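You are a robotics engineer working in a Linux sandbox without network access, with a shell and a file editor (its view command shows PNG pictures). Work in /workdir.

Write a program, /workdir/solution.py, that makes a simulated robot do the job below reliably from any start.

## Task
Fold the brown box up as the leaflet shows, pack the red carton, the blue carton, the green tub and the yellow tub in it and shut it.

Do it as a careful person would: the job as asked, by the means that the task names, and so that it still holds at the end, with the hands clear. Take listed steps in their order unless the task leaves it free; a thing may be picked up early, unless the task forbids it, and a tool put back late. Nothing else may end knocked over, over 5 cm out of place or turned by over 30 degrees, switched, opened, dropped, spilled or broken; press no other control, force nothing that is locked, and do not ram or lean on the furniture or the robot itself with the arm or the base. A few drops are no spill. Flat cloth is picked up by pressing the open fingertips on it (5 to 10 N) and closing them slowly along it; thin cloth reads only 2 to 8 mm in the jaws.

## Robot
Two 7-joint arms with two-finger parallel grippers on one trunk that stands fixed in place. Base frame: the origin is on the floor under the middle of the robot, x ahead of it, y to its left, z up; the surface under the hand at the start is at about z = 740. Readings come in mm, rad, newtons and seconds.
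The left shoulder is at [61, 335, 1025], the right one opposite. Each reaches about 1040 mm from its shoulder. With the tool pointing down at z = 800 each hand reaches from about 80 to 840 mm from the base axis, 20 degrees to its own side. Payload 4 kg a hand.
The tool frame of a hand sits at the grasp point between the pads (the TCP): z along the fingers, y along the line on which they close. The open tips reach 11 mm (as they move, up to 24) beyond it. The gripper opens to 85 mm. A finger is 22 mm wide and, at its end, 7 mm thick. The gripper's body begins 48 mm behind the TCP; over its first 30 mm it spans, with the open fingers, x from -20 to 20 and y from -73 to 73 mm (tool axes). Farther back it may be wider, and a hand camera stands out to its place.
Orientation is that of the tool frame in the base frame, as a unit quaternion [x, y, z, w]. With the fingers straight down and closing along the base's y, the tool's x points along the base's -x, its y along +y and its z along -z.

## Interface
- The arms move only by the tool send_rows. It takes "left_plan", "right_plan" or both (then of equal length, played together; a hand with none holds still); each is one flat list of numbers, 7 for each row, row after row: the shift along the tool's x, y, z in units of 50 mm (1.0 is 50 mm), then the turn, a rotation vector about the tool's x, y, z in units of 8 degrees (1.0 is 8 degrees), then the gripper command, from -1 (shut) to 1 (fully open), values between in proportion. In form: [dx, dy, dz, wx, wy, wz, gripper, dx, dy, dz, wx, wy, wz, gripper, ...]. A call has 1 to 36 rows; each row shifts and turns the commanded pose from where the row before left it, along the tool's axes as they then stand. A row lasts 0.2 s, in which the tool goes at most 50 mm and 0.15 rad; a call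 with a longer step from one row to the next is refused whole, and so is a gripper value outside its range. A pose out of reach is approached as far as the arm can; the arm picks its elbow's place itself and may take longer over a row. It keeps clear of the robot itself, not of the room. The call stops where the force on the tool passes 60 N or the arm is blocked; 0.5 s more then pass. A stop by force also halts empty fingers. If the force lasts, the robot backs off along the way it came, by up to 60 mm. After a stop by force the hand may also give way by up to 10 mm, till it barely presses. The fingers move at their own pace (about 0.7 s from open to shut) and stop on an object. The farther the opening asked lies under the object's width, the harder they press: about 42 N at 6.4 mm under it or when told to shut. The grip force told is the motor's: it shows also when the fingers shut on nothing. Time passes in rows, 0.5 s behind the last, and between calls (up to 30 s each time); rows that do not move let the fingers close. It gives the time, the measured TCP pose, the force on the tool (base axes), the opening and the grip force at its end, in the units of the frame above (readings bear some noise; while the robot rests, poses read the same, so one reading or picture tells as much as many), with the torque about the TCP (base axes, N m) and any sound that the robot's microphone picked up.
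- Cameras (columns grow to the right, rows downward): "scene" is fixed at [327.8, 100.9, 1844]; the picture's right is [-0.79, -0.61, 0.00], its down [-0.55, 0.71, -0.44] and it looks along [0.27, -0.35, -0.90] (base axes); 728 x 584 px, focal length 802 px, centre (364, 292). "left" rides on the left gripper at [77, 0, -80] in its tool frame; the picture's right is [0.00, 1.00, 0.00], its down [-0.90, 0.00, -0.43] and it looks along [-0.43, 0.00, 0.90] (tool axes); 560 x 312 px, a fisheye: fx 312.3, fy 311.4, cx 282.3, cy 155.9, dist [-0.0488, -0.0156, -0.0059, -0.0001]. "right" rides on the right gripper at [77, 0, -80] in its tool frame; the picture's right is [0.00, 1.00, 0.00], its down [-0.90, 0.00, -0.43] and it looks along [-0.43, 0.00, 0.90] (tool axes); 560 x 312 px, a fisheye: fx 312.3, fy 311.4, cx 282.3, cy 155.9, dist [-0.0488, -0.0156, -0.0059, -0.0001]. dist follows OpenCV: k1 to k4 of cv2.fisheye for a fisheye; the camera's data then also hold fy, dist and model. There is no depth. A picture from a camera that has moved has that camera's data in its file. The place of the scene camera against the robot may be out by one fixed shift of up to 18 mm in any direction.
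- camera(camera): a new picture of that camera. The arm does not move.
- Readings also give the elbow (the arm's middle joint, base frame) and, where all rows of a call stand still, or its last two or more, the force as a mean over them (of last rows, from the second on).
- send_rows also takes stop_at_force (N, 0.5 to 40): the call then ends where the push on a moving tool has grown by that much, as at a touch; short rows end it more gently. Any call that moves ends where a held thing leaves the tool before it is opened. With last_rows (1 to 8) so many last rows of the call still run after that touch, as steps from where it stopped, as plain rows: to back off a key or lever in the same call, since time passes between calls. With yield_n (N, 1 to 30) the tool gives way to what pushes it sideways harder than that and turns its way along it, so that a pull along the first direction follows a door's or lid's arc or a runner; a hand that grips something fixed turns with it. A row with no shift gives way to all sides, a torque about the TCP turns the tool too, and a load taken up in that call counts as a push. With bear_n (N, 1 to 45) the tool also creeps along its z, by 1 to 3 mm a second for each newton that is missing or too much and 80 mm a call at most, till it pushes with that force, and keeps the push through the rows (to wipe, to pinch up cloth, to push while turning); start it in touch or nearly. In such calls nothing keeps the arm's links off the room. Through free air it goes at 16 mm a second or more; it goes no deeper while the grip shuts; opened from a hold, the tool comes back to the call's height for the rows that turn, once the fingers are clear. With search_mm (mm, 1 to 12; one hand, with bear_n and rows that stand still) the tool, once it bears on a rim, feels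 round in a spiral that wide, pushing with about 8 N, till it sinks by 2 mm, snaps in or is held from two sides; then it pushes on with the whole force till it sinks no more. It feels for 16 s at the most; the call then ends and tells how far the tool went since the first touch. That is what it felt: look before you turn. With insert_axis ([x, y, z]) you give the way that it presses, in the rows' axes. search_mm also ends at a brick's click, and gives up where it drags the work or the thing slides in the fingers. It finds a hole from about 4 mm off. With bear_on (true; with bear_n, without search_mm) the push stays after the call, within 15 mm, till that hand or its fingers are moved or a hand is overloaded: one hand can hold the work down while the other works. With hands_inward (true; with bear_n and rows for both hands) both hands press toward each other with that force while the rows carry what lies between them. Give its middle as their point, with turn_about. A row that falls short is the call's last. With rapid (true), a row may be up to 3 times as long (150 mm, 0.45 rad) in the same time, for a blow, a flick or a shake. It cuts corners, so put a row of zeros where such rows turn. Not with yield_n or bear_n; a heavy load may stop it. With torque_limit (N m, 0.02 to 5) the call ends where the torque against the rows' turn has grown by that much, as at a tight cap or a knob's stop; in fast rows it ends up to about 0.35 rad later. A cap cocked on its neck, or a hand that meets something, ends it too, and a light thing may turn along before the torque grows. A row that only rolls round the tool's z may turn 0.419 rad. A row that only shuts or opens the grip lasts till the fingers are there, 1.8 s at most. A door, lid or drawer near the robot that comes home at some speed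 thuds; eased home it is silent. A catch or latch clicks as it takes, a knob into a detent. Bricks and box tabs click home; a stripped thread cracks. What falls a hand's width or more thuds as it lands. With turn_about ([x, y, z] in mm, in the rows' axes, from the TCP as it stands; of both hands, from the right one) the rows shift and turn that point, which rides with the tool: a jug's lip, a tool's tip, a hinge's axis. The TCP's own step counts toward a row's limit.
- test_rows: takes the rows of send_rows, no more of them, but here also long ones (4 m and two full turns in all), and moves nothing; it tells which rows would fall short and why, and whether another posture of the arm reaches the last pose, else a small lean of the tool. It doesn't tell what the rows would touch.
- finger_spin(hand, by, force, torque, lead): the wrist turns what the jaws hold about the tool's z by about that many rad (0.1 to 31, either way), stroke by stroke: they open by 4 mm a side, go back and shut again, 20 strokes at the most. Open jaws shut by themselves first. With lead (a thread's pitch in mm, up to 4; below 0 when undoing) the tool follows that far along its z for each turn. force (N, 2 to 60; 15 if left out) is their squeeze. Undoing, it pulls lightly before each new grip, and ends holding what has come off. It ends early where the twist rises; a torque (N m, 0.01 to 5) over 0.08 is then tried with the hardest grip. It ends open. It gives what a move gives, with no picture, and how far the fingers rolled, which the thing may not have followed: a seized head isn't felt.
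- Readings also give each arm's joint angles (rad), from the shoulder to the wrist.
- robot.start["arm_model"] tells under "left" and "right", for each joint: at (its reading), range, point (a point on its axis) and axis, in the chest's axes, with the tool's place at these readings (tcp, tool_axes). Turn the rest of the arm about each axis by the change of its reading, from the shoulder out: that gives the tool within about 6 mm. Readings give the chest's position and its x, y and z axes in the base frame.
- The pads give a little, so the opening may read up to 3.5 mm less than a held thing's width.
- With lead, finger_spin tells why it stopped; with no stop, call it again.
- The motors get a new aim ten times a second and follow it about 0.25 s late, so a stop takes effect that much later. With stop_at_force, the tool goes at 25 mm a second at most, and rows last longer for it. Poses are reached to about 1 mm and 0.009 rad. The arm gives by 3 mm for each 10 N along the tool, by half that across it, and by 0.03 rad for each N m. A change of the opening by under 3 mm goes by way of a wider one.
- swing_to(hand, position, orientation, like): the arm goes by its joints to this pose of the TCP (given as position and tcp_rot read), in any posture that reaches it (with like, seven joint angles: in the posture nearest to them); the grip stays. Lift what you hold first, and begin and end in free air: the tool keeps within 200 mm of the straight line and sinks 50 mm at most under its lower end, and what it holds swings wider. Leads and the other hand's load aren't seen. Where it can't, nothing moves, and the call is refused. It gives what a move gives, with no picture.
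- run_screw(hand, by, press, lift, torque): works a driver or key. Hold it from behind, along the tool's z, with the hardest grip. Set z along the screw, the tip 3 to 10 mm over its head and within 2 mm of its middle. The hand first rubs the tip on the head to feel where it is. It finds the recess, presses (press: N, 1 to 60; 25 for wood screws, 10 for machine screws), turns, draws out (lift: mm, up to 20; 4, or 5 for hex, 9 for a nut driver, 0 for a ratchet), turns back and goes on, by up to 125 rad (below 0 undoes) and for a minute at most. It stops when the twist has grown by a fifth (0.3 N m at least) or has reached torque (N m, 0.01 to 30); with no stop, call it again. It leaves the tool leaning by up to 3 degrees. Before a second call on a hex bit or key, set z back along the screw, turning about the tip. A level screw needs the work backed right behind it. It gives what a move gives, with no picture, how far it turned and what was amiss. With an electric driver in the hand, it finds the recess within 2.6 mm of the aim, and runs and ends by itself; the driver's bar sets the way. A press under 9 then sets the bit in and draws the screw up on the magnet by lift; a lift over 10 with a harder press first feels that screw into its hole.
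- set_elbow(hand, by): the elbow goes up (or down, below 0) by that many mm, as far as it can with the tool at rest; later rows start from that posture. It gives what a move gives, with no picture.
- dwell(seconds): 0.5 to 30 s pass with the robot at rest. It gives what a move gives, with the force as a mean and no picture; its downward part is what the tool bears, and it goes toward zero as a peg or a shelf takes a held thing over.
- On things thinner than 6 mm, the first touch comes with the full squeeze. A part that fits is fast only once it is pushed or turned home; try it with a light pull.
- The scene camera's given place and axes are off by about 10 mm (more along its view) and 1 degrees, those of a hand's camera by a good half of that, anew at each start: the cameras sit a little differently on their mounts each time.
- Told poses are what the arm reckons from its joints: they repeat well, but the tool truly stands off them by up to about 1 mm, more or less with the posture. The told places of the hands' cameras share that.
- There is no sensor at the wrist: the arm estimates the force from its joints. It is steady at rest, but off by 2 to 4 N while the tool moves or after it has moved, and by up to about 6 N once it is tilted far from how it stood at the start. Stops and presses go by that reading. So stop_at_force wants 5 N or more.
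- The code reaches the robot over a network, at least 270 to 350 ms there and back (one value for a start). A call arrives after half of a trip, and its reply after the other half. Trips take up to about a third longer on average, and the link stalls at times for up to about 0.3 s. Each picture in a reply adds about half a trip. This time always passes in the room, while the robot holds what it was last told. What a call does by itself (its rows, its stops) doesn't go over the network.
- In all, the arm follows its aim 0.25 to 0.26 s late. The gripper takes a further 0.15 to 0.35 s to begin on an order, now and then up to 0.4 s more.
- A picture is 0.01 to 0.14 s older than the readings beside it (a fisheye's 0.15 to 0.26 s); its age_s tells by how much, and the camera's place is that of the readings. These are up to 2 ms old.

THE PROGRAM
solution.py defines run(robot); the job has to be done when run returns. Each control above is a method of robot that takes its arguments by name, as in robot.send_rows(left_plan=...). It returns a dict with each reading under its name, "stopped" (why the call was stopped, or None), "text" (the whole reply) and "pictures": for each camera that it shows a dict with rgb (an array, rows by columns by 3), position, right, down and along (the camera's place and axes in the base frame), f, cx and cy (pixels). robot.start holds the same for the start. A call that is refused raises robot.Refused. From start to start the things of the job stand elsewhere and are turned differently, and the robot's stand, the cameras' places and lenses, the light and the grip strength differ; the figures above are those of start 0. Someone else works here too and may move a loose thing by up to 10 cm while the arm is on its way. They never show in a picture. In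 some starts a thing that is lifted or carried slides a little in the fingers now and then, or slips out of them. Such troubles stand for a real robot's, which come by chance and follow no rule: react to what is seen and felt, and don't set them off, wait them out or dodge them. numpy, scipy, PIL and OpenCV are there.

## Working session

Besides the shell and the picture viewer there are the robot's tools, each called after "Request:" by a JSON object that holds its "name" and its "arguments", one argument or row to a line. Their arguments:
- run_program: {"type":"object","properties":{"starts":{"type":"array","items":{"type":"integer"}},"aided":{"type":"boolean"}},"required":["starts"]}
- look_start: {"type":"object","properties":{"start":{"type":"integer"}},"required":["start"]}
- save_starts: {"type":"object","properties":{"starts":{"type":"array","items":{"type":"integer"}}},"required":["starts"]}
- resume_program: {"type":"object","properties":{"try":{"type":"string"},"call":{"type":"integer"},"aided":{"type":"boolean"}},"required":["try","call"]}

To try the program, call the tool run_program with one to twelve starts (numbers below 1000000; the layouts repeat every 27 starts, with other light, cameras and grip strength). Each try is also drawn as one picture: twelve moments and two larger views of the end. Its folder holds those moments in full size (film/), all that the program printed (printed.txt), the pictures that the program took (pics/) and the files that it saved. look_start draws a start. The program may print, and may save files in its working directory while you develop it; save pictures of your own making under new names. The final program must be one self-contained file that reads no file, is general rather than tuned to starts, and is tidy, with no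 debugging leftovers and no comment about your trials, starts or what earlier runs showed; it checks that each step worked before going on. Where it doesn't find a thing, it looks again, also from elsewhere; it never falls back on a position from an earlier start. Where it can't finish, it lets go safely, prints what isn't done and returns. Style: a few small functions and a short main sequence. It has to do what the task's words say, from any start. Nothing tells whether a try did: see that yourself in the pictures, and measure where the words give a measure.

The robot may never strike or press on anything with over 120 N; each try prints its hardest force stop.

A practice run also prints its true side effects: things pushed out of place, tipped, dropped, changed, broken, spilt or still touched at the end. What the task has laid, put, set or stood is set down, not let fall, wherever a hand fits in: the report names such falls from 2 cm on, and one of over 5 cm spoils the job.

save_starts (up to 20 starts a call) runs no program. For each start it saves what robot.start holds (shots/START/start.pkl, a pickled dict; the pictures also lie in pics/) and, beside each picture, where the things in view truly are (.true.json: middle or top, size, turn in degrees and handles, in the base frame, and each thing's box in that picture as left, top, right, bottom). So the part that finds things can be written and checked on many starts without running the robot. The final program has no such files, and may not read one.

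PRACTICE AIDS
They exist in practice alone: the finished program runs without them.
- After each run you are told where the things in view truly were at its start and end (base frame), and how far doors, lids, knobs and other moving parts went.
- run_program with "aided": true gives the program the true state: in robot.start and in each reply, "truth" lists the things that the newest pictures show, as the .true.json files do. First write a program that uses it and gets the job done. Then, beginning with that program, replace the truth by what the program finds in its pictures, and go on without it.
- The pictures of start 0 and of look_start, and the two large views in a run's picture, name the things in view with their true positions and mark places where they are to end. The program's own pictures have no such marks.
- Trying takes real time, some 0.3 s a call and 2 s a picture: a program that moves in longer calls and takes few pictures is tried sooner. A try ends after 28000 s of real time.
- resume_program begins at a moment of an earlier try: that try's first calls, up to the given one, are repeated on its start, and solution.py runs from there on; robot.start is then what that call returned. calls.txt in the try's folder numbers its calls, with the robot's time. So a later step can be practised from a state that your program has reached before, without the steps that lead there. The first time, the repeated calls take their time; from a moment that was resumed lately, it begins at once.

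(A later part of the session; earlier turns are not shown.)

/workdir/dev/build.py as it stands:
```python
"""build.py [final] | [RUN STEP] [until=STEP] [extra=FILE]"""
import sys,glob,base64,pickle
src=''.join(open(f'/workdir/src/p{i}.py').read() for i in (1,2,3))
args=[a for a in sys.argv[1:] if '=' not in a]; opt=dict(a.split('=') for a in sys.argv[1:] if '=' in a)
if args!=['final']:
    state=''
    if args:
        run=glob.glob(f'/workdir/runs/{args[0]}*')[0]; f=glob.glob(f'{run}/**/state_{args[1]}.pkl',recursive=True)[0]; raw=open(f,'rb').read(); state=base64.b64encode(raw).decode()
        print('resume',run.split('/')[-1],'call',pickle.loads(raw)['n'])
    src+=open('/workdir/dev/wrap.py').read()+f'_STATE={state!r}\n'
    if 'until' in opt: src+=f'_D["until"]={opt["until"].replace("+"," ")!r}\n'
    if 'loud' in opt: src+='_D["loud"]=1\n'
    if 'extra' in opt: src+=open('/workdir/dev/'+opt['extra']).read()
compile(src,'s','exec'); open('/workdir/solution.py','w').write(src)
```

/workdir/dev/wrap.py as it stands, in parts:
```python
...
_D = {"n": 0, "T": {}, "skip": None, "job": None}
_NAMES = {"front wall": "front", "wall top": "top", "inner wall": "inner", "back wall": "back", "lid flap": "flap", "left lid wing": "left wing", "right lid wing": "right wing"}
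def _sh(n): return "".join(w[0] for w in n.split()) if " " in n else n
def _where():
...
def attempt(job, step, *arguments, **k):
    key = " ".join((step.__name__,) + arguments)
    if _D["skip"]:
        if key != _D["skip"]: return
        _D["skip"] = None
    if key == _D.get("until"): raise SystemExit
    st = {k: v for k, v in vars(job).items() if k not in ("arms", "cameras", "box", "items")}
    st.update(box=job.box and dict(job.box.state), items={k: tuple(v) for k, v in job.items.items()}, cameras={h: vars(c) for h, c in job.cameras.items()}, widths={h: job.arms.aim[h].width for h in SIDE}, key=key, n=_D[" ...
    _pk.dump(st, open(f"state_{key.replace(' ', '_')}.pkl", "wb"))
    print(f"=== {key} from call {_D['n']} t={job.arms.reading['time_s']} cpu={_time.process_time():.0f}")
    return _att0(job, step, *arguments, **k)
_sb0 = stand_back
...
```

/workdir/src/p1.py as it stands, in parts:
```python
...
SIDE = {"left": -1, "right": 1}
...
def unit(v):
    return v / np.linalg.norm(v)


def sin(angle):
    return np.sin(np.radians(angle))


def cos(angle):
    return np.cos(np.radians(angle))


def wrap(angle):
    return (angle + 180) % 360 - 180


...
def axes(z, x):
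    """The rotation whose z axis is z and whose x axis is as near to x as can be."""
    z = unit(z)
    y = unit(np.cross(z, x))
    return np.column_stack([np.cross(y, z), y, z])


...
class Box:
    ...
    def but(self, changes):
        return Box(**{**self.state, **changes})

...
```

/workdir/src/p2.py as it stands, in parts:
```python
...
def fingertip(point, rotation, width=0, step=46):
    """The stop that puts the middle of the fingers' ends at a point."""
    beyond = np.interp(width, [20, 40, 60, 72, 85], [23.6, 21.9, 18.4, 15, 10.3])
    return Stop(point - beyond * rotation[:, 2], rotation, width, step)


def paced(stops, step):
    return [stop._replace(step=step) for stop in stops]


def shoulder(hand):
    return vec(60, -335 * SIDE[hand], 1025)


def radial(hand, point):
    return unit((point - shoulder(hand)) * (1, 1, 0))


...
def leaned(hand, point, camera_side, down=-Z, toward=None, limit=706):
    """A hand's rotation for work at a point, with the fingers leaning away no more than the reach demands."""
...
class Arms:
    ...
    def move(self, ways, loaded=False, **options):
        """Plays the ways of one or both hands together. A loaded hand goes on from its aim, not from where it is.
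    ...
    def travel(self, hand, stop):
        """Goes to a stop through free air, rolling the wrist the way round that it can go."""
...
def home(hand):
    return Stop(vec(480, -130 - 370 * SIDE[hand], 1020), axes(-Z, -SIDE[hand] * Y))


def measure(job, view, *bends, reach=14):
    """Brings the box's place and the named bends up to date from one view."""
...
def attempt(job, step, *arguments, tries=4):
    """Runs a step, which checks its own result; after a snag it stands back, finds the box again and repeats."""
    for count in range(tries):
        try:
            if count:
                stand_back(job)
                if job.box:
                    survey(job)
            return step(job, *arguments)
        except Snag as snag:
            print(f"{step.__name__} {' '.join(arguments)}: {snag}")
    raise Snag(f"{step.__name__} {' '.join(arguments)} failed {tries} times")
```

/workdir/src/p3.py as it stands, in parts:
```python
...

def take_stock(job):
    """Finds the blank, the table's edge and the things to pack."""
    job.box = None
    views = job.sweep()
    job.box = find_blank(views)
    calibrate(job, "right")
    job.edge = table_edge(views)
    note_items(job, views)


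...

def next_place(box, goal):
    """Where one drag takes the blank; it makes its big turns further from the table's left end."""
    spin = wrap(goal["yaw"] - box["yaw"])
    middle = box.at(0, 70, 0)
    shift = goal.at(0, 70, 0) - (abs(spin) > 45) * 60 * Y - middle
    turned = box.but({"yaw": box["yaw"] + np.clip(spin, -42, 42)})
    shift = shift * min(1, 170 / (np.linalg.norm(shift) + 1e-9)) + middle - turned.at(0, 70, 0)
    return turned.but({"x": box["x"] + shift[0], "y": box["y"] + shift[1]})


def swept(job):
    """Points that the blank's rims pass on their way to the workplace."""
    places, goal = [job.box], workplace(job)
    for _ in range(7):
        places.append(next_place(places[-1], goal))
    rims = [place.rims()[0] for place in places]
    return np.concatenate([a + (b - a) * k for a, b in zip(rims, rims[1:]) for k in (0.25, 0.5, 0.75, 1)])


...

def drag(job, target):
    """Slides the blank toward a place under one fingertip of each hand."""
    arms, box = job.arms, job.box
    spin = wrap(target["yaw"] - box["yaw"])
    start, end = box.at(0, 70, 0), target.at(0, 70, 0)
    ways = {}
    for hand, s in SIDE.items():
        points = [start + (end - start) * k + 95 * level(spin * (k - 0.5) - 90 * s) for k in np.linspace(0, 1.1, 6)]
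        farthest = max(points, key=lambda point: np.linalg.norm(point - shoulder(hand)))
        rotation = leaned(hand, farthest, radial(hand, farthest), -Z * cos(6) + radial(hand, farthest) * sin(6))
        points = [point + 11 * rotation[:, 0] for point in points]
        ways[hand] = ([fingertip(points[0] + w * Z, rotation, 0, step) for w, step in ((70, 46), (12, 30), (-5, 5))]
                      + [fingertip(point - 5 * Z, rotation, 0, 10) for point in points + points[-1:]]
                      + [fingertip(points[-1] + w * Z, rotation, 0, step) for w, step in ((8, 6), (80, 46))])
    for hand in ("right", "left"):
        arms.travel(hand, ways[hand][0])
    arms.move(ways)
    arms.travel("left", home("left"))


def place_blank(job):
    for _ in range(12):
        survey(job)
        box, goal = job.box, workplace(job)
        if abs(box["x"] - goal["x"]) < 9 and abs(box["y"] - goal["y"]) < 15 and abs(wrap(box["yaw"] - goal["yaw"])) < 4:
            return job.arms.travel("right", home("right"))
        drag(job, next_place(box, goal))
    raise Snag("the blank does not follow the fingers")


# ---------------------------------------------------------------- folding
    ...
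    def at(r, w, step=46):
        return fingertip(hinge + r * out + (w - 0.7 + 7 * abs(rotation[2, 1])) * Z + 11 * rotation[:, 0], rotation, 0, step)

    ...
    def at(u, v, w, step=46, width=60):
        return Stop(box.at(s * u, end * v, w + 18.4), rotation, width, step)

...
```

```bash
cd /workdir; grep "fit" runs/054_start1/printed.txt | awk '{print $4}' | head -44 | tr '\n' ' '; echo; grep "fit" runs/054_start20/printed.txt | awk '{print $4}' | head -12 | tr '\n' ' '; echo; grep -v "^#.*pic\|fit" runs/054_start20/printed.txt | head -40 | cut -c1-170
python3 - <<'E'
s=open('src/p3.py').read()
a=s.index('def drag(job'); b=s.index('def place_blank')
s=s[:a]+'''def drag(job, target):
    """Slides the blank toward a place under one fingertip of each hand, set far apart so that it also turns."""
    arms = job.arms
    places = [part_way(job.box, target, k) for k in np.linspace(0, 1.1, 7)]

    def track(point):
        return [place.at(*point, 0) for place in places]

    def farthest(hand, point):
        return max(track(point), key=lambda spot: np.linalg.norm(spot - shoulder(hand)))

    def merit(pair):
        excess = [np.linalg.norm((farthest(hand, point) - shoulder(hand))[:2]) - 760 for hand, point in zip(SIDE, pair)]
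        return unit(track(pair[0])[3] - track(pair[1])[3])[1] - max(0, *excess) / 200

    ways = {}
    for hand, point in zip(SIDE, max((pair[::k] for pair in DRAG_POINTS for k in (1, -1)), key=merit)):
        far = farthest(hand, point)
        rotation = leaned(hand, far, radial(hand, far), -Z * cos(6) + radial(hand, far) * sin(6), limit=700)
        spots = [spot + 11 * rotation[:, 0] for spot in track(point)]
        ways[hand] = ([fingertip(spots[0] + w * Z, rotation, 0, step) for w, step in ((70, 46), (12, 30), (-5, 5))]
                      + [fingertip(spot - 5 * Z, rotation, 0, 11) for spot in spots + spots[-1:]]
                      + [fingertip(spots[-1] + w * Z, rotation, 0, step) for w, step in ((8, 6), (80, 46))])
    for hand in ("right", "left"):
        arms.travel(hand, ways[hand][0])
    arms.move(ways)
    arms.travel("left", home("left")._replace(rotation=axes(-Z, X)))


'''+s[b:]
a=s.index('def next_place'); b=s.index('def swept')
s=s[:a]+'''def part_way(box, goal, share, turn_share=None):
    """The blank on its way to a goal, turning about its middle."""
    turned = box.but({"yaw": box["yaw"] + (turn_share or share) * wrap(goal["yaw"] - box["yaw"])})
    shift = (1 - share) * box.at(0, 70, 0) + share * goal.at(0, 70, 0) - turned.at(0, 70, 0)
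    return turned.but({"x": box["x"] + shift[0], "y": box["y"] + shift[1]})


def next_place(box, goal):
    """Where one drag takes the blank; it makes its big turns further from the table's left end."""
    spin = abs(wrap(goal["yaw"] - box["yaw"]))
    goal = goal.but({"y": goal["y"] - 60 * (spin > 45)})
    distance = np.linalg.norm(goal.at(0, 70, 0) - box.at(0, 70, 0))
    return part_way(box, goal, 170 / max(distance, 170), 42 / max(spin, 42))


'''+s[b:]
s=s.replace('''def take_stock(job):''','''DRAG_POINTS = [((-122, 30), (122, 30)), ((0, -110), (0, 262)), ((-122, -55), (72, 258)), ((122, -55), (-72, 258))]


def take_stock(job):''')
s=s.replace('''        if count:
            job.box = job.box.but({name: ear_bend(view, job.box, name)[0] for name in ears})
        measure(job, view)
''','''        if count:
            job.box = job.box.but({name: 86 for name in ears})
        measure(job, view)
        for name in ears:
            ear_bend(view, job.box, name)
''')
open('src/p3.py','w').write(s)
s=open('src/p2.py').read()
a=s.index('def paced'); b=s.index('def shoulder'); s=s[:a]+s[b:]
open('src/p2.py','w').write(s)
s=open('dev/wrap.py').read()
s=s.replace('def _sh(n)','''import builtins as _bi
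def print(*a):
    t = " ".join(map(str, a))
    with open("log.txt", "a") as f: f.write(t + "\\n")
    if t[:1] not in "# =": _bi.print(t[:150])
_eb0 = ear_bend
def ear_bend(v, b, n):
    r = _eb0(v, b, n); print("   ear", n, r[0], round(float(r[1]), 2), _D["T"].get(n, {}).get("now")); return r
def _sh(n)''')
open('dev/wrap.py','w').write(s)
E
cd dev; timeout 550 python3 fake.py 1 20 21 5 | grep -v "shut\|stand_back\|fold_"
```

```text
641.1,-178.1,121.6 641.3,-178.2,121.6 638.3,-160.6,128.3 634.1,-156.1,133.2 632.2,-152.5,137.1 629.4,-149.4,140.6 625.9,-148.1,143.8 624.0,-146.3,146.7 622.3,-145.4,148.9 621.0,-144.3,151.0 619.6,-142.8,152.9 618.0,-142.0,154.5 617.0,-141.6,156.0 615.3,-140.8,157.7 615.2,-141.1,157.8 614.2,-139.8,159.2 613.6,-139.8,160.3 611.6,-139.4,161.5 610.0,-138.4,162.8 608.7,-138.3,164.3 606.5,-138.8,165.5 604.2,-139.0,167.3 601.8,-137.7,169.1 599.8,-136.3,170.9 597.3,-136.7,172.6 594.6,-136.0,174.9 591.0,-135.1,177.3 590.7,-135.2,177.3 586.9,-135.3,180.1 583.2,-134.4,182.4 581.3,-135.1,184.5 577.8,-136.0,187.0 576.1,-136.7,189.3 572.1,-137.6,192.1 567.4,-138.0,195.4 564.9,-139.5,198.1 560.5,-141.1,201.6 557.3,-141.9,204.8 553.8,-143.9,208.1 549.5,-145.8,211.7 549.4,-146.2,211.7 546.9,-148.3,215.3 544.6,-150.6,217.9 539.2,-153.1,222.0 
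595.8,-338.1,21.5 595.4,-337.7,21.5 554.1,-303.4,6.6 548.0,-297.4,2.9 546.4,-294.3,1.1 545.5,-292.4,0.0 545.2,-291.0,-1.0 544.4,-289.6,-1.7 545.0,-289.3,-2.1 544.8,-289.4,-2.3 544.6,-289.0,-2.4 544.8,-288.2,-2.5 
#2 t=14.1 stand_back>stand_back>swing  [0.195, 0.318, -0.014, 1.559, 0.003, 1.271, -1.778]
#5 t=21.7 stand_back>stand_back>swing  [-0.354, 0.368, 0.049, 1.487, -0.019, 1.288, -1.166]
=== take_stock from call 6 t=23.3 cpu=0
   mount [4.6, -3.24, 0.42, 0.36, -0.33, -0.17] [0.17000000178813934, 0.05999999865889549]
=== put_aside red carton from call 20 t=43.8 cpu=1
   red carton [360.4 -87.3] yaw 77 miss 1.2 err [0.4 0.7] -0 tilt 0
   red carton [ 661.6 -557.3] yaw 161 miss 1.6 err [1.6 1.7] 1 tilt 0
=== put_aside blue carton from call 31 t=67.0 cpu=2
   blue carton [450.6  31. ] yaw 167 miss 1.2 err [0.6 1. ] 0 tilt 0
#38 t=84.7 put_aside>carry er[-2  1  3] 
   blue carton [ 521.1 -738.7] yaw -42 miss 1.3 err [0.1 1.3] 0 tilt 0
=== put_aside green tub from call 42 t=92.5 cpu=2
   green tub [ 413.  -487.9] yaw 1 miss 0.9 err [0.  2.1] -15 tilt 0
   green tub [ 661.9 -679. ] yaw 2 miss 0.8 err [0.9 2. ] -30 tilt 0
=== place_blank from call 53 t=113.6 cpu=2
place_blank : the blank does not follow the fingers
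#127 t=390.5 stand_back>stand_back>swing  [0.162, 0.318, -0.059, 1.559, 0.016, 1.269, -1.791]
#130 t=397.5 stand_back>stand_back>swing  [-0.38, 0.365, 0.005, 1.491, 0.002, 1.283, -1.182]
#185 t=593.4 place_blank>drag>travel el[ 1  1 -2] 
place_blank : the blank does not follow the fingers
#207 t=677.0 stand_back>stand_back>swing  [0.145, 0.316, -0.082, 1.566, 0.023, 1.258, -1.803]
#210 t=684.0 stand_back>stand_back>swing  [-0.398, 0.37, -0.01, 1.485, 0.003, 1.288, -1.187]
#253 t=834.7 place_blank>drag>travel el[-3  0 -2] 
place_blank : the blank does not follow the fingers
#287 t=963.5 stand_back>stand_back>swing  [0.161, 0.319, -0.068, 1.56, 0.024, 1.267, -1.805]
#290 t=970.4 stand_back>stand_back>swing  [-0.375, 0.37, 0.017, 1.487, -0.005, 1.285, -1.182]
place_blank : the blank does not follow the fingers
Not finished: place_blank  failed 4 times; the steps after it are not done.
#367 t=1249.6 stand_back>stand_back>swing  [0.168, 0.314, -0.051, 1.566, 0.012, 1.262, -1.791]
#370 t=1256.6 stand_back>stand_back>swing  [-0.374, 0.368, 0.019, 1.487, -0.005, 1.285, -1.175]
end t= 1257.6 calls 371
start 1: sim 958s calls 377 cpu 8s
   lock_front>roll_inner_wall>travel {'gap': 129, 'far': 544, 'near': 403, 'tw': 150, 'low': 132, 'rows': 5}
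   raise_back {'gap': 76, 'far': 630, 'near': 259, 'tw': 101, 'low': 44, 'rows': 65}
start 20: sim 939s calls 370 cpu 8s
   raise_front>travel {'gap': 117, 'far': 565, 'near': 463, 'tw': 151, 'low': 134, 'rows': 5}
   raise_front {'gap': 130, 'far': 518, 'near': 445, 'tw': 152, 'low': 44, 'rows': 57}
   lock_front>roll_inner_wall>travel {'gap': 124, 'far': 546, 'near': 414, 'tw': 153, 'low': 132, 'rows': 5}
   lock_front>roll_inner_wall {'gap': 65, 'far': 589, 'near': 400, 'tw': 153, 'low': 32, 'rows': 39}
   raise_back {'gap': 76, 'far': 637, 'near': 262, 'tw': 100, 'low': 44, 'rows': 65}
start 21: sim 938s calls 366 cpu 8s
   raise_back {'gap': 76, 'far': 624, 'near': 258, 'tw': 102, 'low': 44, 'rows': 65}
start 5: sim 877s calls 347 cpu 8s
```

```bash
cd /workdir; sed -i 's/return _att0(job, step, \*arguments, \*\*k)/return _att0(job, step, *arguments, tries=_D.get("tries", 2))/' dev/wrap.py; python3 dev/build.py
```

```text
(no output)
```

Request:
{"name": "run_program", "arguments": {
  "starts": [0,1,7,20,21],
  "aided": true
}}

```text
start 0: the program ran to its end; ended at 666 s after 262 calls; force stops 0; side effects: none; picture: runs/055_start0/film.png
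truly, at the start (base frame, mm): brown box middle [587.0, -235.0, 741.0], turned -82.0 degrees; red carton middle [726.0, 82.0, 756.0], turned -54.0 degrees; brown box inside top [589.0, -235.0, 743.0], turned -82.0 degrees; blue carton middle [640.0, -41.0, 756.0], turned 77.0 degrees; green tub middle [454.0, -489.0, 756.0], turned 27.0 degrees; yellow tub middle [631.0, -500.0, 756.0], turned 78.0 degrees; brown box right front ear middle [499.0, -368.0, 741.0], turned to -0.0 degrees (shut 90.0, open 0.0); brown box right side middle [605.0, -353.0, 741.0], turned to 0.0 degrees (shut 90.0, open 0.0); pivot pin middle [707.0, 462.0, 749.0], turned -90.0 degrees; brown box front wall middle [484.0, -250.0, 741.0], turned to -0.0 degrees (shut 90.0, open 0.0); brown box wall top middle [458.0, -254.0, 741.0], turned to -0.0 degrees (shut 90.0, open 0.0); brown box inner wall middle [433.0, -258.0, 741.0], turned to 0.0 degrees (shut 90.0, open 0.0); ball knob middle [715.0, 392.0, 754.0], turned -90.0 degrees; brown box right back ear middle [707.0, -337.0, 741.0], turned to 0.0 degrees (shut 90.0, open 0.0); red lever middle [775.0, 517.0, 756.0], turned -93.0 degrees; brown box back wall middle [690.0, -220.0, 741.0], turned to -0.0 degrees (shut 90.0, open 0.0)
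truly, at the end (base frame, mm): brown box middle [507.0, -147.0, 741.0], turned -89.0 degrees; red carton middle [538.0, -107.0, 759.0], turned -90.0 degrees; brown box inside top [509.0, -147.0, 743.0], turned -89.0 degrees; blue carton middle [730.0, -673.0, 756.0], turned 68.0 degrees; green tub middle [454.0, -489.0, 756.0], turned 27.0 degrees; yellow tub middle [631.0, -500.0, 756.0], turned 78.0 degrees; brown box right side middle [509.0, -243.0, 764.0], turned to 90.5 degrees (shut 90.0, open 0.0); brown box left side middle [506.0, -50.0, 764.0], turned to 90.5 degrees (shut 90.0, open 0.0); brown box right lid wing middle [684.0, -233.0, 811.0], turned to 100.6 degrees (shut 90.0, open 0.0); brown box right back ear middle [588.0, -217.0, 764.0], turned to 86.8 degrees (shut 90.0, open 0.0); brown box left lid wing middle [682.0, -56.0, 811.0], turned to 100.6 degrees (shut 90.0, open 0.0); brown box left back ear middle [587.0, -75.0, 764.0], turned to 85.6 degrees (shut 90.0, open 0.0); brown box wall top middle [429.0, -147.0, 786.0], turned to 91.8 degrees (shut 90.0, open 0.0); brown box inner wall middle [433.0, -147.0, 764.0], turned to 87.3 degrees (shut 90.0, open 0.0); brown box front wall middle [426.0, -147.0, 764.0], turned to 89.4 degrees (shut 90.0, open 0.0)
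truly, parts that move: brown box right front ear turns from 90 (shut) to 0 (open) degrees: -0 at the start, -78.9 to 153.1 on the way, 89.6 at the end; brown box right side turns from 90 (shut) to 0 (open) degrees: 0 at the start, 0 to 161.3 on the way, 90.5 at the end; brown box front wall turns from 90 (shut) to 0 (open) degrees: -0 at the start, -0 to 90.6 on the way, 89.4 at the end; brown box wall top turns from 90 (shut) to 0 (open) degrees: -0 at the start, -0 to 98.2 on the way, 91.8 at the end; brown box inner wall turns from 90 (shut) to 0 (open) degrees: 0 at the start, 0 to 109.1 on the way, 87.3 at the end; brown box right back ear turns from 90 (shut) to 0 (open) degrees: 0 at the start, -78.8 to 157.2 on the way, 86.8 at the end; brown box back wall turns from 90 (shut) to 0 (open) degrees: -0 at the start, -0.2 to 6.5 on the way, 6.5 at the end; brown box left side turns from 90 (shut) to 0 (open) degrees: 0 at the start, -0.1 to 161.3 on the way, 90.5 at the end
pack blue carton: the blue carton is not square in the fingers
pack blue carton: a pose was out of reach
Not finished: pack blue carton failed 2 times; the steps after it are not done.
standing back with the right hand: a pose was out of reach
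end t= 666.3 calls 262

start 1: the program ran to its end; ended at 628 s after 215 calls; force stops 0; side effects: none; picture: runs/055_start1/film.png
truly, at the start (base frame, mm): brown box middle [641.0, -179.0, 741.0], turned 122.0 degrees; red carton middle [507.0, 16.0, 756.0], turned 166.0 degrees; brown box inside top [640.0, -180.0, 743.0], turned 122.0 degrees; blue carton middle [426.0, -79.0, 756.0], turned 149.0 degrees; green tub middle [395.0, -467.0, 756.0], turned -100.0 degrees; yellow tub middle [584.0, -537.0, 756.0], turned -159.0 degrees; brown box right side middle [579.0, -78.0, 741.0], turned to 0.0 degrees (shut 90.0, open 0.0); brown box right back ear middle [491.0, -132.0, 741.0], turned to 0.0 degrees (shut 90.0, open 0.0); brown box right front ear middle [670.0, -22.0, 741.0], turned to -0.0 degrees (shut 90.0, open 0.0); brown box left lid wing middle [524.0, -380.0, 741.0], turned to 0.0 degrees (shut 90.0, open 0.0); brown box back wall middle [553.0, -234.0, 741.0], turned to -0.0 degrees (shut 90.0, open 0.0); brown box front wall middle [730.0, -124.0, 741.0], turned to -0.0 degrees (shut 90.0, open 0.0); brown box right lid wing middle [409.0, -195.0, 741.0], turned to 0.0 degrees (shut 90.0, open 0.0); brown box lid flap middle [388.0, -336.0, 741.0], turned to 0.0 degrees (shut 90.0, open 0.0); brown box wall top middle [752.0, -110.0, 741.0], turned to -0.0 degrees (shut 90.0, open 0.0); brown box inner wall middle [774.0, -97.0, 741.0], turned to 0.0 degrees (shut 90.0, open 0.0)
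truly, at the end (base frame, mm): brown box middle [483.0, -146.0, 742.0], turned -101.0 degrees; red carton middle [522.0, -641.0, 756.0], turned 147.0 degrees; brown box inside top [484.0, -147.0, 743.0], turned -101.0 degrees; blue carton middle [702.0, -500.0, 756.0], turned 166.0 degrees; green tub middle [642.0, -641.0, 756.0], turned -83.0 degrees; yellow tub middle [584.0, -537.0, 756.0], turned -159.0 degrees; ball knob middle [665.0, 392.0, 754.0], turned -90.0 degrees; brown box right back ear middle [562.0, -283.0, 742.0], turned to 1.3 degrees (shut 90.0, open 0.0); brown box right side middle [460.0, -263.0, 742.0], turned to -0.0 degrees (shut 90.0, open 0.0); brown box left front ear middle [400.0, -10.0, 742.0], turned to 0.2 degrees (shut 90.0, open 0.0); pivot pin middle [657.0, 462.0, 749.0], turned -90.0 degrees; brown box left side middle [505.0, -29.0, 741.0], turned to -0.0 degrees (shut 90.0, open 0.0); brown box right lid wing middle [665.0, -292.0, 742.0], turned to 0.5 degrees (shut 90.0, open 0.0); brown box right front ear middle [355.0, -243.0, 742.0], turned to 0.4 degrees (shut 90.0, open 0.0); brown box left back ear middle [607.0, -49.0, 742.0], turned to 0.6 degrees (shut 90.0, open 0.0); brown box back wall middle [585.0, -166.0, 742.0], turned to 0.0 degrees (shut 90.0, open 0.0)
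truly, parts that move: brown box right side turns from 90 (shut) to 0 (open) degrees: 0 at the start, -0.1 to 0.2 on the way, -0 at the end; brown box right back ear turns from 90 (shut) to 0 (open) degrees: 0 at the start, 0 to 1.4 on the way, 1.3 at the end; brown box right front ear turns from 90 (shut) to 0 (open) degrees: -0 at the start, -0 to 0.4 on the way, 0.4 at the end; brown box left lid wing turns from 90 (shut) to 0 (open) degrees: 0 at the start, 0 to 0.6 on the way, 0.5 at the end; brown box back wall turns from 90 (shut) to 0 (open) degrees: -0 at the start, -0.2 to -0 on the way, 0 at the end; brown box front wall turns from 90 (shut) to 0 (open) degrees: -0 at the start, -0 to 0.1 on the way, -0 at the end; brown box right lid wing turns from 90 (shut) to 0 (open) degrees: 0 at the start, 0 to 0.6 on the way, 0.5 at the end; brown box lid flap turns from 90 (shut) to 0 (open) degrees: 0 at the start, 0 to 0.3 on the way, 0.3 at the end
place_blank : the blank does not follow the fingers
place_blank : the blank does not follow the fingers
Not finished: place_blank  failed 2 times; the steps after it are not done.
end t= 627.9 calls 215

start 7: the program ran to its end; ended at 371 s after 151 calls; force stops 0; side effects: none; picture: runs/055_start7/film.png
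truly, at the start (base frame, mm): brown box middle [475.0, -253.0, 741.0], turned -70.0 degrees; red carton middle [609.0, 52.0, 756.0], turned -59.0 degrees; brown box inside top [476.0, -252.0, 743.0], turned -70.0 degrees; blue carton middle [408.0, 12.0, 756.0], turned 131.0 degrees; green tub middle [485.0, -487.0, 756.0], turned -94.0 degrees; yellow tub middle [708.0, -405.0, 756.0], turned 173.0 degrees; brown box right side middle [514.0, -365.0, 741.0], turned to 0.0 degrees (shut 90.0, open 0.0); brown box right front ear middle [414.0, -401.0, 741.0], turned to -0.0 degrees (shut 90.0, open 0.0); brown box right back ear middle [612.0, -330.0, 741.0], turned to 0.0 degrees (shut 90.0, open 0.0); brown box left side middle [435.0, -140.0, 741.0], turned to 0.0 degrees (shut 90.0, open 0.0); brown box left front ear middle [334.0, -176.0, 741.0], turned to -0.0 degrees (shut 90.0, open 0.0); brown box left back ear middle [532.0, -106.0, 741.0], turned to 0.0 degrees (shut 90.0, open 0.0); brown box front wall middle [376.0, -288.0, 741.0], turned to -0.0 degrees (shut 90.0, open 0.0); brown box wall top middle [352.0, -296.0, 741.0], turned to -0.0 degrees (shut 90.0, open 0.0); brown box inner wall middle [328.0, -305.0, 741.0], turned to 0.0 degrees (shut 90.0, open 0.0); brown box back wall middle [573.0, -218.0, 741.0], turned to -0.0 degrees (shut 90.0, open 0.0)
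truly, at the end (base frame, mm): brown box middle [450.0, -169.0, 741.0], turned -85.0 degrees; red carton middle [600.0, -440.0, 756.0], turned -100.0 degrees; brown box inside top [451.0, -169.0, 743.0], turned -85.0 degrees; blue carton middle [579.0, -561.0, 756.0], turned 67.0 degrees; green tub middle [485.0, -487.0, 756.0], turned -94.0 degrees; yellow tub middle [708.0, -405.0, 756.0], turned 173.0 degrees; brown box right side middle [459.0, -265.0, 764.0], turned to 89.1 degrees (shut 90.0, open 0.0); brown box right back ear middle [537.0, -233.0, 764.0], turned to 84.1 degrees (shut 90.0, open 0.0); brown box right front ear middle [376.0, -244.0, 764.0], turned to 85.6 degrees (shut 90.0, open 0.0); brown box left side middle [441.0, -72.0, 764.0], turned to 88.0 degrees (shut 90.0, open 0.0); brown box right lid wing middle [665.0, -259.0, 742.0], turned to 0.0 degrees (shut 90.0, open 0.0); brown box left back ear middle [523.0, -90.0, 765.0], turned to 85.6 degrees (shut 90.0, open 0.0); brown box inner wall middle [314.0, -182.0, 792.0], turned to 1.3 degrees (shut 90.0, open 0.0); brown box left lid wing middle [645.0, -41.0, 742.0], turned to 0.3 degrees (shut 90.0, open 0.0); brown box wall top middle [332.0, -180.0, 774.0], turned to 1.2 degrees (shut 90.0, open 0.0); red lever middle [675.0, 517.0, 756.0], turned -93.0 degrees
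truly, parts that move: brown box right side turns from 90 (shut) to 0 (open) degrees: 0 at the start, 0 to 161.7 on the way, 89.1 at the end; brown box right front ear turns from 90 (shut) to 0 (open) degrees: -0 at the start, -78.8 to 154.4 on the way, 85.6 at the end; brown box right back ear turns from 90 (shut) to 0 (open) degrees: 0 at the start, -78.9 to 151.2 on the way, 84.1 at the end; brown box left side turns from 90 (shut) to 0 (open) degrees: 0 at the start, -0.1 to 161.3 on the way, 88 at the end; brown box left front ear turns from 90 (shut) to 0 (open) degrees: -0 at the start, -78.9 to 152.5 on the way, 84.5 at the end; brown box left back ear turns from 90 (shut) to 0 (open) degrees: 0 at the start, -78.9 to 155.1 on the way, 85.6 at the end; brown box front wall turns from 90 (shut) to 0 (open) degrees: -0 at the start, -0 to 82.1 on the way, 42 at the end; brown box wall top turns from 90 (shut) to 0 (open) degrees: -0 at the start, -0 to 7.1 on the way, 1.2 at the end
lock_front : a pose was out of reach
lock_front : a pose was out of reach
Not finished: lock_front  failed 2 times; the steps after it are not done.
end t= 370.6 calls 151

start 20: the program ran to its end; ended at 479 s after 188 calls; force stops 0; side effects: none; picture: runs/055_start20/film.png
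truly, at the start (base frame, mm): brown box middle [595.0, -339.0, 741.0], turned 22.0 degrees; red carton middle [360.0, -88.0, 756.0], turned 77.0 degrees; brown box inside top [594.0, -337.0, 743.0], turned 22.0 degrees; blue carton middle [450.0, 30.0, 756.0], turned -13.0 degrees; green tub middle [413.0, -490.0, 756.0], turned -164.0 degrees; yellow tub middle [556.0, -616.0, 756.0], turned -27.0 degrees; brown box left front ear middle [523.0, -482.0, 741.0], turned to -0.0 degrees (shut 90.0, open 0.0); brown box inner wall middle [652.0, -484.0, 741.0], turned to 0.0 degrees (shut 90.0, open 0.0); brown box wall top middle [643.0, -460.0, 741.0], turned to -0.0 degrees (shut 90.0, open 0.0); brown box front wall middle [633.0, -436.0, 741.0], turned to -0.0 degrees (shut 90.0, open 0.0); brown box left side middle [484.0, -382.0, 741.0], turned to 0.0 degrees (shut 90.0, open 0.0); brown box lid flap middle [486.0, -62.0, 741.0], turned to 0.0 degrees (shut 90.0, open 0.0); brown box left lid wing middle [418.0, -187.0, 741.0], turned to 0.0 degrees (shut 90.0, open 0.0); brown box lid middle [521.0, -150.0, 741.0], turned to 0.0 degrees (shut 90.0, open 0.0); brown box left back ear middle [446.0, -286.0, 741.0], turned to 0.0 degrees (shut 90.0, open 0.0); brown box right front ear middle [745.0, -394.0, 741.0], turned to -0.0 degrees (shut 90.0, open 0.0)
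truly, at the end (base frame, mm): brown box middle [454.0, -157.0, 742.0], turned -90.0 degrees; red carton middle [658.0, -560.0, 756.0], turned -21.0 degrees; brown box inside top [456.0, -157.0, 743.0], turned -90.0 degrees; blue carton middle [520.0, -739.0, 756.0], turned -41.0 degrees; green tub middle [660.0, -680.0, 756.0], turned -148.0 degrees; yellow tub middle [556.0, -616.0, 756.0], turned -27.0 degrees; ball knob middle [615.0, 342.0, 754.0], turned -90.0 degrees; brown box right side middle [454.0, -255.0, 764.0], turned to 86.7 degrees (shut 90.0, open 0.0); brown box right back ear middle [535.0, -229.0, 765.0], turned to 84.4 degrees (shut 90.0, open 0.0); brown box right front ear middle [372.0, -227.0, 766.0], turned to 82.9 degrees (shut 90.0, open 0.0); brown box left side middle [453.0, -59.0, 764.0], turned to 84.5 degrees (shut 90.0, open 0.0); red lever middle [675.0, 467.0, 756.0], turned -93.0 degrees; brown box right lid wing middle [660.0, -266.0, 742.0], turned to 0.5 degrees (shut 90.0, open 0.0); brown box left back ear middle [533.0, -84.0, 766.0], turned to 87.7 degrees (shut 90.0, open 0.0); brown box left front ear middle [371.0, -87.0, 767.0], turned to 80.6 degrees (shut 90.0, open 0.0); brown box left lid wing middle [660.0, -47.0, 742.0], turned to 0.2 degrees (shut 90.0, open 0.0)
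truly, parts that move: brown box left front ear turns from 90 (shut) to 0 (open) degrees: -0 at the start, -78.9 to 141.8 on the way, 80.6 at the end; brown box inner wall turns from 90 (shut) to 0 (open) degrees: 0 at the start, 0 to 5 on the way, 1.2 at the end; brown box wall top turns from 90 (shut) to 0 (open) degrees: -0 at the start, -0 to 6.3 on the way, 1.2 at the end; brown box front wall turns from 90 (shut) to 0 (open) degrees: -0 at the start, -0 to 84.2 on the way, 42.5 at the end; brown box left side turns from 90 (shut) to 0 (open) degrees: 0 at the start, 0 to 161.3 on the way, 84.5 at the end; brown box lid flap turns from 90 (shut) to 0 (open) degrees: 0 at the start, 0 to 0.3 on the way, 0.3 at the end; brown box left lid wing turns from 90 (shut) to 0 (open) degrees: 0 at the start, 0 to 0.3 on the way, 0.2 at the end; brown box lid turns from 90 (shut) to 0 (open) degrees: 0 at the start, -0.5 to 0.2 on the way, -0.2 at the end
lock_front : a pose was out of reach
lock_front : a pose was out of reach
Not finished: lock_front  failed 2 times; the steps after it are not done.
end t= 478.6 calls 188

start 21: the program ran to its end; ended at 616 s after 209 calls; force stops 0; side effects: none; picture: runs/055_start21/film.png
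truly, at the start (base frame, mm): brown box middle [613.0, -316.0, 741.0], turned 103.0 degrees; red carton middle [502.0, -106.0, 756.0], turned -129.0 degrees; brown box inside top [611.0, -317.0, 743.0], turned 103.0 degrees; blue carton middle [649.0, -25.0, 756.0], turned 81.0 degrees; green tub middle [474.0, -560.0, 756.0], turned 35.0 degrees; yellow tub middle [674.0, -612.0, 756.0], turned 178.0 degrees; brown box left lid wing middle [436.0, -468.0, 741.0], turned to 0.0 degrees (shut 90.0, open 0.0); brown box left back ear middle [538.0, -455.0, 741.0], turned to 0.0 degrees (shut 90.0, open 0.0); brown box lid middle [415.0, -361.0, 741.0], turned to 0.0 degrees (shut 90.0, open 0.0); brown box lid flap middle [322.0, -382.0, 741.0], turned to -0.0 degrees (shut 90.0, open 0.0); brown box back wall middle [511.0, -339.0, 741.0], turned to -0.0 degrees (shut 90.0, open 0.0); brown box right back ear middle [486.0, -223.0, 741.0], turned to 0.0 degrees (shut 90.0, open 0.0); brown box left side middle [639.0, -433.0, 741.0], turned to 0.0 degrees (shut 90.0, open 0.0); brown box right side middle [587.0, -200.0, 741.0], turned to 0.0 degrees (shut 90.0, open 0.0); brown box right lid wing middle [388.0, -255.0, 741.0], turned to 0.0 degrees (shut 90.0, open 0.0); brown box right front ear middle [691.0, -177.0, 741.0], turned to -0.0 degrees (shut 90.0, open 0.0)
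truly, at the end (base frame, mm): brown box middle [483.0, -146.0, 742.0], turned -101.0 degrees; red carton middle [560.0, -640.0, 756.0], turned 149.0 degrees; brown box inside top [484.0, -147.0, 743.0], turned -101.0 degrees; blue carton middle [700.0, -500.0, 756.0], turned 76.0 degrees; green tub middle [474.0, -560.0, 756.0], turned 35.0 degrees; yellow tub middle [674.0, -612.0, 756.0], turned 178.0 degrees; ball knob middle [665.0, 292.0, 754.0], turned -90.0 degrees; pivot pin middle [657.0, 362.0, 749.0], turned -90.0 degrees; brown box right back ear middle [563.0, -282.0, 742.0], turned to 1.2 degrees (shut 90.0, open 0.0); brown box right side middle [461.0, -264.0, 742.0], turned to -0.0 degrees (shut 90.0, open 0.0); brown box left front ear middle [400.0, -10.0, 742.0], turned to 0.2 degrees (shut 90.0, open 0.0); brown box left side middle [505.0, -29.0, 742.0], turned to 0.0 degrees (shut 90.0, open 0.0); brown box right lid wing middle [665.0, -292.0, 742.0], turned to 0.5 degrees (shut 90.0, open 0.0); brown box right front ear middle [356.0, -244.0, 742.0], turned to 0.4 degrees (shut 90.0, open 0.0); red lever middle [725.0, 417.0, 756.0], turned -93.0 degrees; brown box left back ear middle [607.0, -49.0, 742.0], turned to 0.4 degrees (shut 90.0, open 0.0)
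truly, parts that move: brown box left lid wing turns from 90 (shut) to 0 (open) degrees: 0 at the start, 0 to 0.5 on the way, 0.5 at the end; brown box left back ear turns from 90 (shut) to 0 (open) degrees: 0 at the start, 0 to 0.4 on the way, 0.4 at the end; brown box lid turns from 90 (shut) to 0 (open) degrees: 0 at the start, 0 to 0.1 on the way, 0 at the end; brown box lid flap turns from 90 (shut) to 0 (open) degrees: -0 at the start, -0 to 0.4 on the way, 0.4 at the end; brown box back wall turns from 90 (shut) to 0 (open) degrees: -0 at the start, -0.2 to -0 on the way, -0 at the end; brown box right back ear turns from 90 (shut) to 0 (open) degrees: 0 at the start, 0 to 1.2 on the way, 1.2 at the end; brown box left side turns from 90 (shut) to 0 (open) degrees: 0 at the start, 0 to 0.2 on the way, 0 at the end; brown box right side turns from 90 (shut) to 0 (open) degrees: 0 at the start, -0.1 to 0.2 on the way, -0 at the end
place_blank : the blank does not follow the fingers
place_blank : the blank does not follow the fingers
Not finished: place_blank  failed 2 times; the steps after it are not done.
end t= 615.7 calls 209
```

```bash
cd /workdir; ls runs/055_start0 | head -30 | tr '\n' ' '; cat > dev/log.sh <<'E'
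#!/bin/bash
# log.sh RUN_start FROM [TO]
f=$(find /workdir/runs/$1 -name log.txt)
awk -v a="$2" -v b="$3" '$0 ~ "^=== "a {p=1} b!="" && $0 ~ "^=== "b {p=0} p' $f | grep -v "^#[0-9]* pic\|>bear\|>hold stopped" | grep -v "travel F[lr]\[[^]]*\] *$\|swing" | cut -c1-${W:-210}
E
chmod +x dev/log.sh; dev/log.sh 055_start0 "fold_ears right"
```

```text
calls.txt film film.png log.txt pics printed.txt solution.py state_calibrate_left.pkl state_fold_ears_left.pkl state_fold_ears_right.pkl state_fold_flap.pkl state_fold_side_left.pkl state_fold_side_right.pkl state_fold_wing_left.pkl state_fold_wing_right.pkl state_lock_front.pkl state_pack_blue_carton.pkl state_pack_red_carton.pkl state_place_blank.pkl state_put_aside_blue_carton.pkl state_put_aside_red_carton.pkl state_raise_back.pkl state_raise_front.pkl state_take_stock.pkl === fold_ears right from call 94 t=232.1 cpu=3
   fit 0.99 box 506.3,-153.5,-88.7 err -0.7,-2.5,0.3 ls=93/94 lfe=-42/-44 lbe=-43/-44 rs=92/94 rfe=-43/-44 rbe=-40/-44
   ear right back ear -42.0 0.06 -43.7
   ear right front ear -6.0 0.12 -43.6
#98 t=244.1 fold_ears>sweep_ear Fl[-2  2 41] 
#99 t=245.3 fold_ears>sweep_ear Fl[-2  2 41] 
#100 t=248.0 fold_ears>sweep_ear Fl[-2  2 40] 
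#102 t=256.2 fold_ears>sweep_ear Fl[-2  2 40] 
#103 t=257.6 fold_ears>sweep_ear Fl[-2  2 40] 
#104 t=260.2 fold_ears>sweep_ear Fl[-2  3 40] 
   fit 1.00 box 506.3,-153.4,-88.7 err -0.7,-1.4,0.3 ls=93/94 lfe=-42/-44 lbe=-43/-44 rs=92/89 rfe=86/85 rbe=86/87
   ear right back ear 84.0 0.06 87.1
   ear right front ear -8.0 0.12 85.2
=== fold_ears left from call 106 t=263.6 cpu=4
#107 t=266.3 fold_ears>hold>let_go>lift_off el[ -4   5 -30] 
   fit 0.99 box 509.4,-150.0,-87.9 err 1.4,1.0,1.1 ls=93/94 lfe=-42 lbe=-43/-44 rs=90/89 rfe=86/85 rbe=86/87
   ear left back ear -44.0 0.14 -43.6
   ear left front ear -44.0 0.1 None
#118 t=292.9 fold_ears>sweep_ear Fr[-2  1 41] 
#119 t=294.2 fold_ears>sweep_ear Fr[-2  1 42] 
#120 t=296.8 fold_ears>sweep_ear Fr[-2  1 42] 
#122 t=305.2 fold_ears>sweep_ear Fr[-2  1 42] 
#123 t=306.5 fold_ears>sweep_ear Fr[-2  1 42] 
#124 t=309.2 fold_ears>sweep_ear Fr[-2  1 42] 
   fit 0.99 box 509.6,-149.7,-87.7 err 1.6,1.3,1.3 ls=93/89 lfe=86/85 lbe=86/86 rs=90/89 rfe=86/85 rbe=86/87
   ear left back ear -4.0 0.02 85.6
   ear left front ear 122.0 -0.01 84.6
=== raise_front from call 126 t=312.6 cpu=4
   fit 1.00 box 508.9,-148.9,-88.0 err 0.9,2.1,1.0 front=1/-0 ls=90/89 lfe=86/85 lbe=86/86 rs=90/89 rfe=86/85 rbe=86/87
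#130 t=325.2 raise_front Fl[-2  6  2] Fr[-1 -1 41] 
#131 t=330.3 raise_front Fr[-1  0 41] 
   fit 0.99 box 509.9,-151.2,-86.9 err 1.9,1.8,1.1 front=45/44 ls=90/88 lfe=86/85 lbe=86/86 rs=90/88 rfe=86/85 rbe=86/87
=== lock_front from call 133 t=331.9 cpu=4
   fit 0.98 box 510.1,-151.7,-86.8 err 2.1,1.3,1.2 front=44/44 ls=90/88 lfe=86/85 lbe=86/86 rs=90/88 rfe=86/85 rbe=86/87
#137 t=344.4 lock_front>roll_inner_wall Fl[ 5 -1  5] Fr[-1 -1 41] 
#138 t=345.8 lock_front>roll_inner_wall Fl[4 0 5] el[4 1 5] Fr[-1 -1 41] 
#140 t=350.8 lock_front>lift_off Fl[-2  7 31] er[ -6  -1 -25] 
#142 t=360.2 lock_front>pinch_wall Fl[-1  5 30] Fr[-6 -2 16] er[-3 -1  5] 
#143 t=363.0 lock_front>pinch_wall Fl[-1  5 30] 
#145 t=368.2 lock_front>lift_off el[ -5   1 -20] 
   fit 0.98 box 508.6,-151.6,-86.4 err 0.6,1.4,0.6 front=90/90 top=90/80 inner=90/100 ls=90/90 lfe=86/90 lbe=86/86 rs=90/90 rfe=86/90 rbe=86/87
#149 t=377.4 lock_front>press_down heard: click, click
=== fold_wing right from call 149 t=377.4 cpu=4
   fit 0.98 box 509.8,-157.5,-87.2 err -1.2,-2.5,-0.2 front=90 top=90 inner=90 ls=90/90 lfe=86/90 lbe=86/86 rs=90/90 rfe=86 rbe=86/87 rw=5/0
#158 t=394.1 fold_wing>crease Fl[ 0  0 31] 
#159 t=402.3 fold_wing>crease Fl[ 0 -1 31] 
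#160 t=410.3 fold_wing>crease Fl[ 0 -2 30] Fr[-3  1  7] 
#161 t=414.6 fold_wing>crease Fl[ 0 -1 31] 
   fit 0.99 box 509.9,-157.1,-87.3 err -1.1,-2.1,-0.3 front=90 top=90 inner=90 ls=90/90 lfe=86/90 lbe=86/85 rs=90/90 rfe=86 rbe=86/87 rw=4/0
#165 t=419.9 fold_wing>crease Fl[-1 -1 31] 
#166 t=427.9 fold_wing>crease Fl[-1  0 32] 
#167 t=436.0 fold_wing>crease Fl[ 0 -1 31] Fr[-2  0  7] 
#168 t=440.3 fold_wing>crease Fl[ 0 -1 31] 
   fit 0.99 box 509.8,-156.3,-87.3 err -1.2,-2.3,-0.3 front=90 top=90 inner=90 ls=90/90 lfe=86/90 lbe=86/85 rs=90/90 rfe=86 rbe=86/87 rw=4/0
#172 t=447.0 fold_wing>crease Fl[ 0 -1 31] 
#173 t=455.0 fold_wing>crease Fl[ 0 -1 31] Fr[ 0 -9 -2] 
#174 t=463.0 fold_wing>crease Fl[ 0 -1 31] Fr[-3  0  8] 
#175 t=468.0 fold_wing>crease Fl[ 0 -1 32] 
   fit 1.00 box 509.4,-156.1,-87.2 err -1.6,-2.1,-0.2 front=90 top=90 inner=90 ls=90/90 lfe=86/90 lbe=86/85 rs=90/90 rfe=86 rbe=86/87 rw=148/101
=== fold_flap from call 177 t=469.5 cpu=5
   fit 0.99 box 511.1,-156.5,-87.2 err 0.1,-2.5,-0.2 front=90 top=90 inner=90 flap=-2/0 ls=90/90 lfe=86/90 lbe=86/85 rs=90/90 rfe=86 rbe=86/87 rw=148/101
#181 t=476.8 fold_flap>crease Fl[ 0 -1 31] 
#182 t=484.8 fold_flap>crease Fl[-4 -1 33] Fr[10  3  0] 
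#183 t=489.9 fold_flap>crease Fl[-4 -1 32] 
   fit 0.98 box 507.6,-151.5,-88.8 err 1.6,-2.5,0.2 front=90 top=90 inner=90 flap=49/44 ls=90/90 lfe=86/90 lbe=86/85 rs=90/90 rfe=86 rbe=86/87 rw=148/101
=== fold_wing left from call 185 t=493.2 cpu=5
#186 t=496.0 fold_wing>hold>let_go>lift_off el[ -3   3 -31] 
   fit 1.00 box 509.2,-150.7,-87.7 err 2.2,-1.7,1.3 front=90 top=90 inner=90 flap=49/44 ls=90/90 lfe=86/90 lbe=86/85 lw=3/0 rs=90/90 rfe=86 rbe=86/87 rw=148/101
#197 t=515.8 fold_wing>crease Fr[-2 -1 32] 
#198 t=523.8 fold_wing>crease Fl[-1 12  0] Fr[-1 -1 32] 
#199 t=531.9 fold_wing>crease Fl[-1  3 10] Fr[ 0 -2 31] 
#200 t=536.1 fold_wing>crease Fr[ 0 -2 32] 
   fit 1.00 box 511.0,-148.3,-88.7 err 2.0,-1.3,1.3 front=90 top=90 inner=90 flap=49/44 ls=90/90 lfe=86/90 lbe=86/85 lw=137/101 rs=90/90 rfe=86 rbe=86/87 rw=148/101
=== raise_back from call 202 t=537.5 cpu=5
#203 t=540.3 raise_back>hold>let_go>lift_off er[ -6   1 -26] 
   fit 0.98 box 507.9,-149.8,-89.6 err -0.1,-1.8,0.4 front=90/89 top=90/92 inner=90/87 back=1/0 flap=49 ls=90/90 lfe=86/90 lbe=86/85 lw=137 rs=90/90 rfe=86/90 rbe=86/87 rw=148
#213 t=561.6 raise_back Fl[-1  2 29] Fr[-11  -2  16] er[-2 -1 13] 
#214 t=569.6 raise_back Fl[-2  2 29] 
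#215 t=575.2 raise_back Fl[-2  1 30] er[  0   1 -15] 
#216 t=577.5 raise_back>let_go>lift_off el[ -3   4 -20] 
   fit 0.94 box 507.0,-148.8,-89.2 err -0.0,-1.8,-0.2 front=90 top=90/92 inner=90 back=31/6 lid=14/34 flap=55/51 ls=90/90 lfe=86 lbe=86/86 lw=137/101 rs=90/90 rfe=86 rbe=86/87 rw=148/101
=== pack red carton from call 220 t=583.0 cpu=6
   fit 0.73 box 506.9,-147.5,-89.3 err -0.1,-0.5,-0.3 front=90/89 top=90/92 inner=90/87 back=31 lid=14 flap=55 ls=90/90 lfe=86/90 lbe=86/86 lw=137 rs=90/90 rfe=86/90 rbe=86/87 rw=148/101
   red carton [ 541.1 -582.6] yaw 63 miss 1.5 err [ 0.1 -0.6] 0 tilt 0
#229 t=601.9 pack>carry er[ 2  0 -3] 
   fit 0.73 box 506.9,-146.8,-89.4 err -0.1,0.2,-0.4 front=90/89 top=90/92 inner=90/87 back=31 lid=14 flap=55 ls=90/90 lfe=86/90 lbe=86/86 lw=137 rs=90/90 rfe=86/90 rbe=86/87 rw=148/101
   red carton [ 539.  -105.3] yaw 91 miss 2.2 err [1.  1.7] 1 tilt 0
=== pack blue carton from call 233 t=609.1 cpu=6
   fit 0.73 box 507.1,-147.8,-89.2 err 0.1,-0.8,-0.2 front=90/89 top=90/92 inner=90/87 back=31 lid=14 flap=55 ls=90/90 lfe=86/90 lbe=86/86 lw=137 rs=90/90 rfe=86/90 rbe=86/87 rw=148/101
   blue carton [ 661.  -621.2] yaw 65 miss 1.5 err [-0.  -0.2] 1 tilt 0
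pack blue carton: the blue carton is not square in the fingers
   fit 0.94 box 507.1,-148.6,-89.1 err 0.1,-1.6,-0.1 front=90 top=90/92 inner=90 back=31/6 lid=14/34 flap=55/51 ls=90/90 lfe=86 lbe=86/86 lw=137/101 rs=90/90 rfe=86 rbe=86/87 rw=148/101
   fit 0.74 box 507.1,-147.4,-89.3 err 0.1,-0.4,-0.3 front=90/89 top=90/92 inner=90/87 back=31 lid=14 flap=55 ls=90/90 lfe=86/90 lbe=86/86 lw=137 rs=90/90 rfe=86/90 rbe=86/87 rw=148/101
   blue carton [ 715.6 -673.3] yaw 112 miss 18.3 err [-14.4  -0.3] 44 tilt 0
   blue carton [ 730.6 -673.9] yaw 68 miss 1.1 err [ 0.6 -0.9] 0 tilt 0
#256 t=653.5 pack>pick_up>travel er[-8  5 14] right hand out of reach, approached as far as the arm can: row 7 (row 7: joint 4 at its end (1 is at the shoulder); short by 5.0 mm and 0.035 rad)
pack blue carton: a pose was out of reach
Not finished: pack blue carton failed 2 times; the steps after it are not done.
#260 t=660.1 stand_back>stand_back er[ -2   1 -34] right hand out of reach, approached as far as the arm can: row 6 (row 6: joint 4 at its end (1 is at the shoulder); short by 11.0 mm and 0.0 rad)
standing back with the right hand: a pose was out of reach
end t= 666.3 calls 262
```

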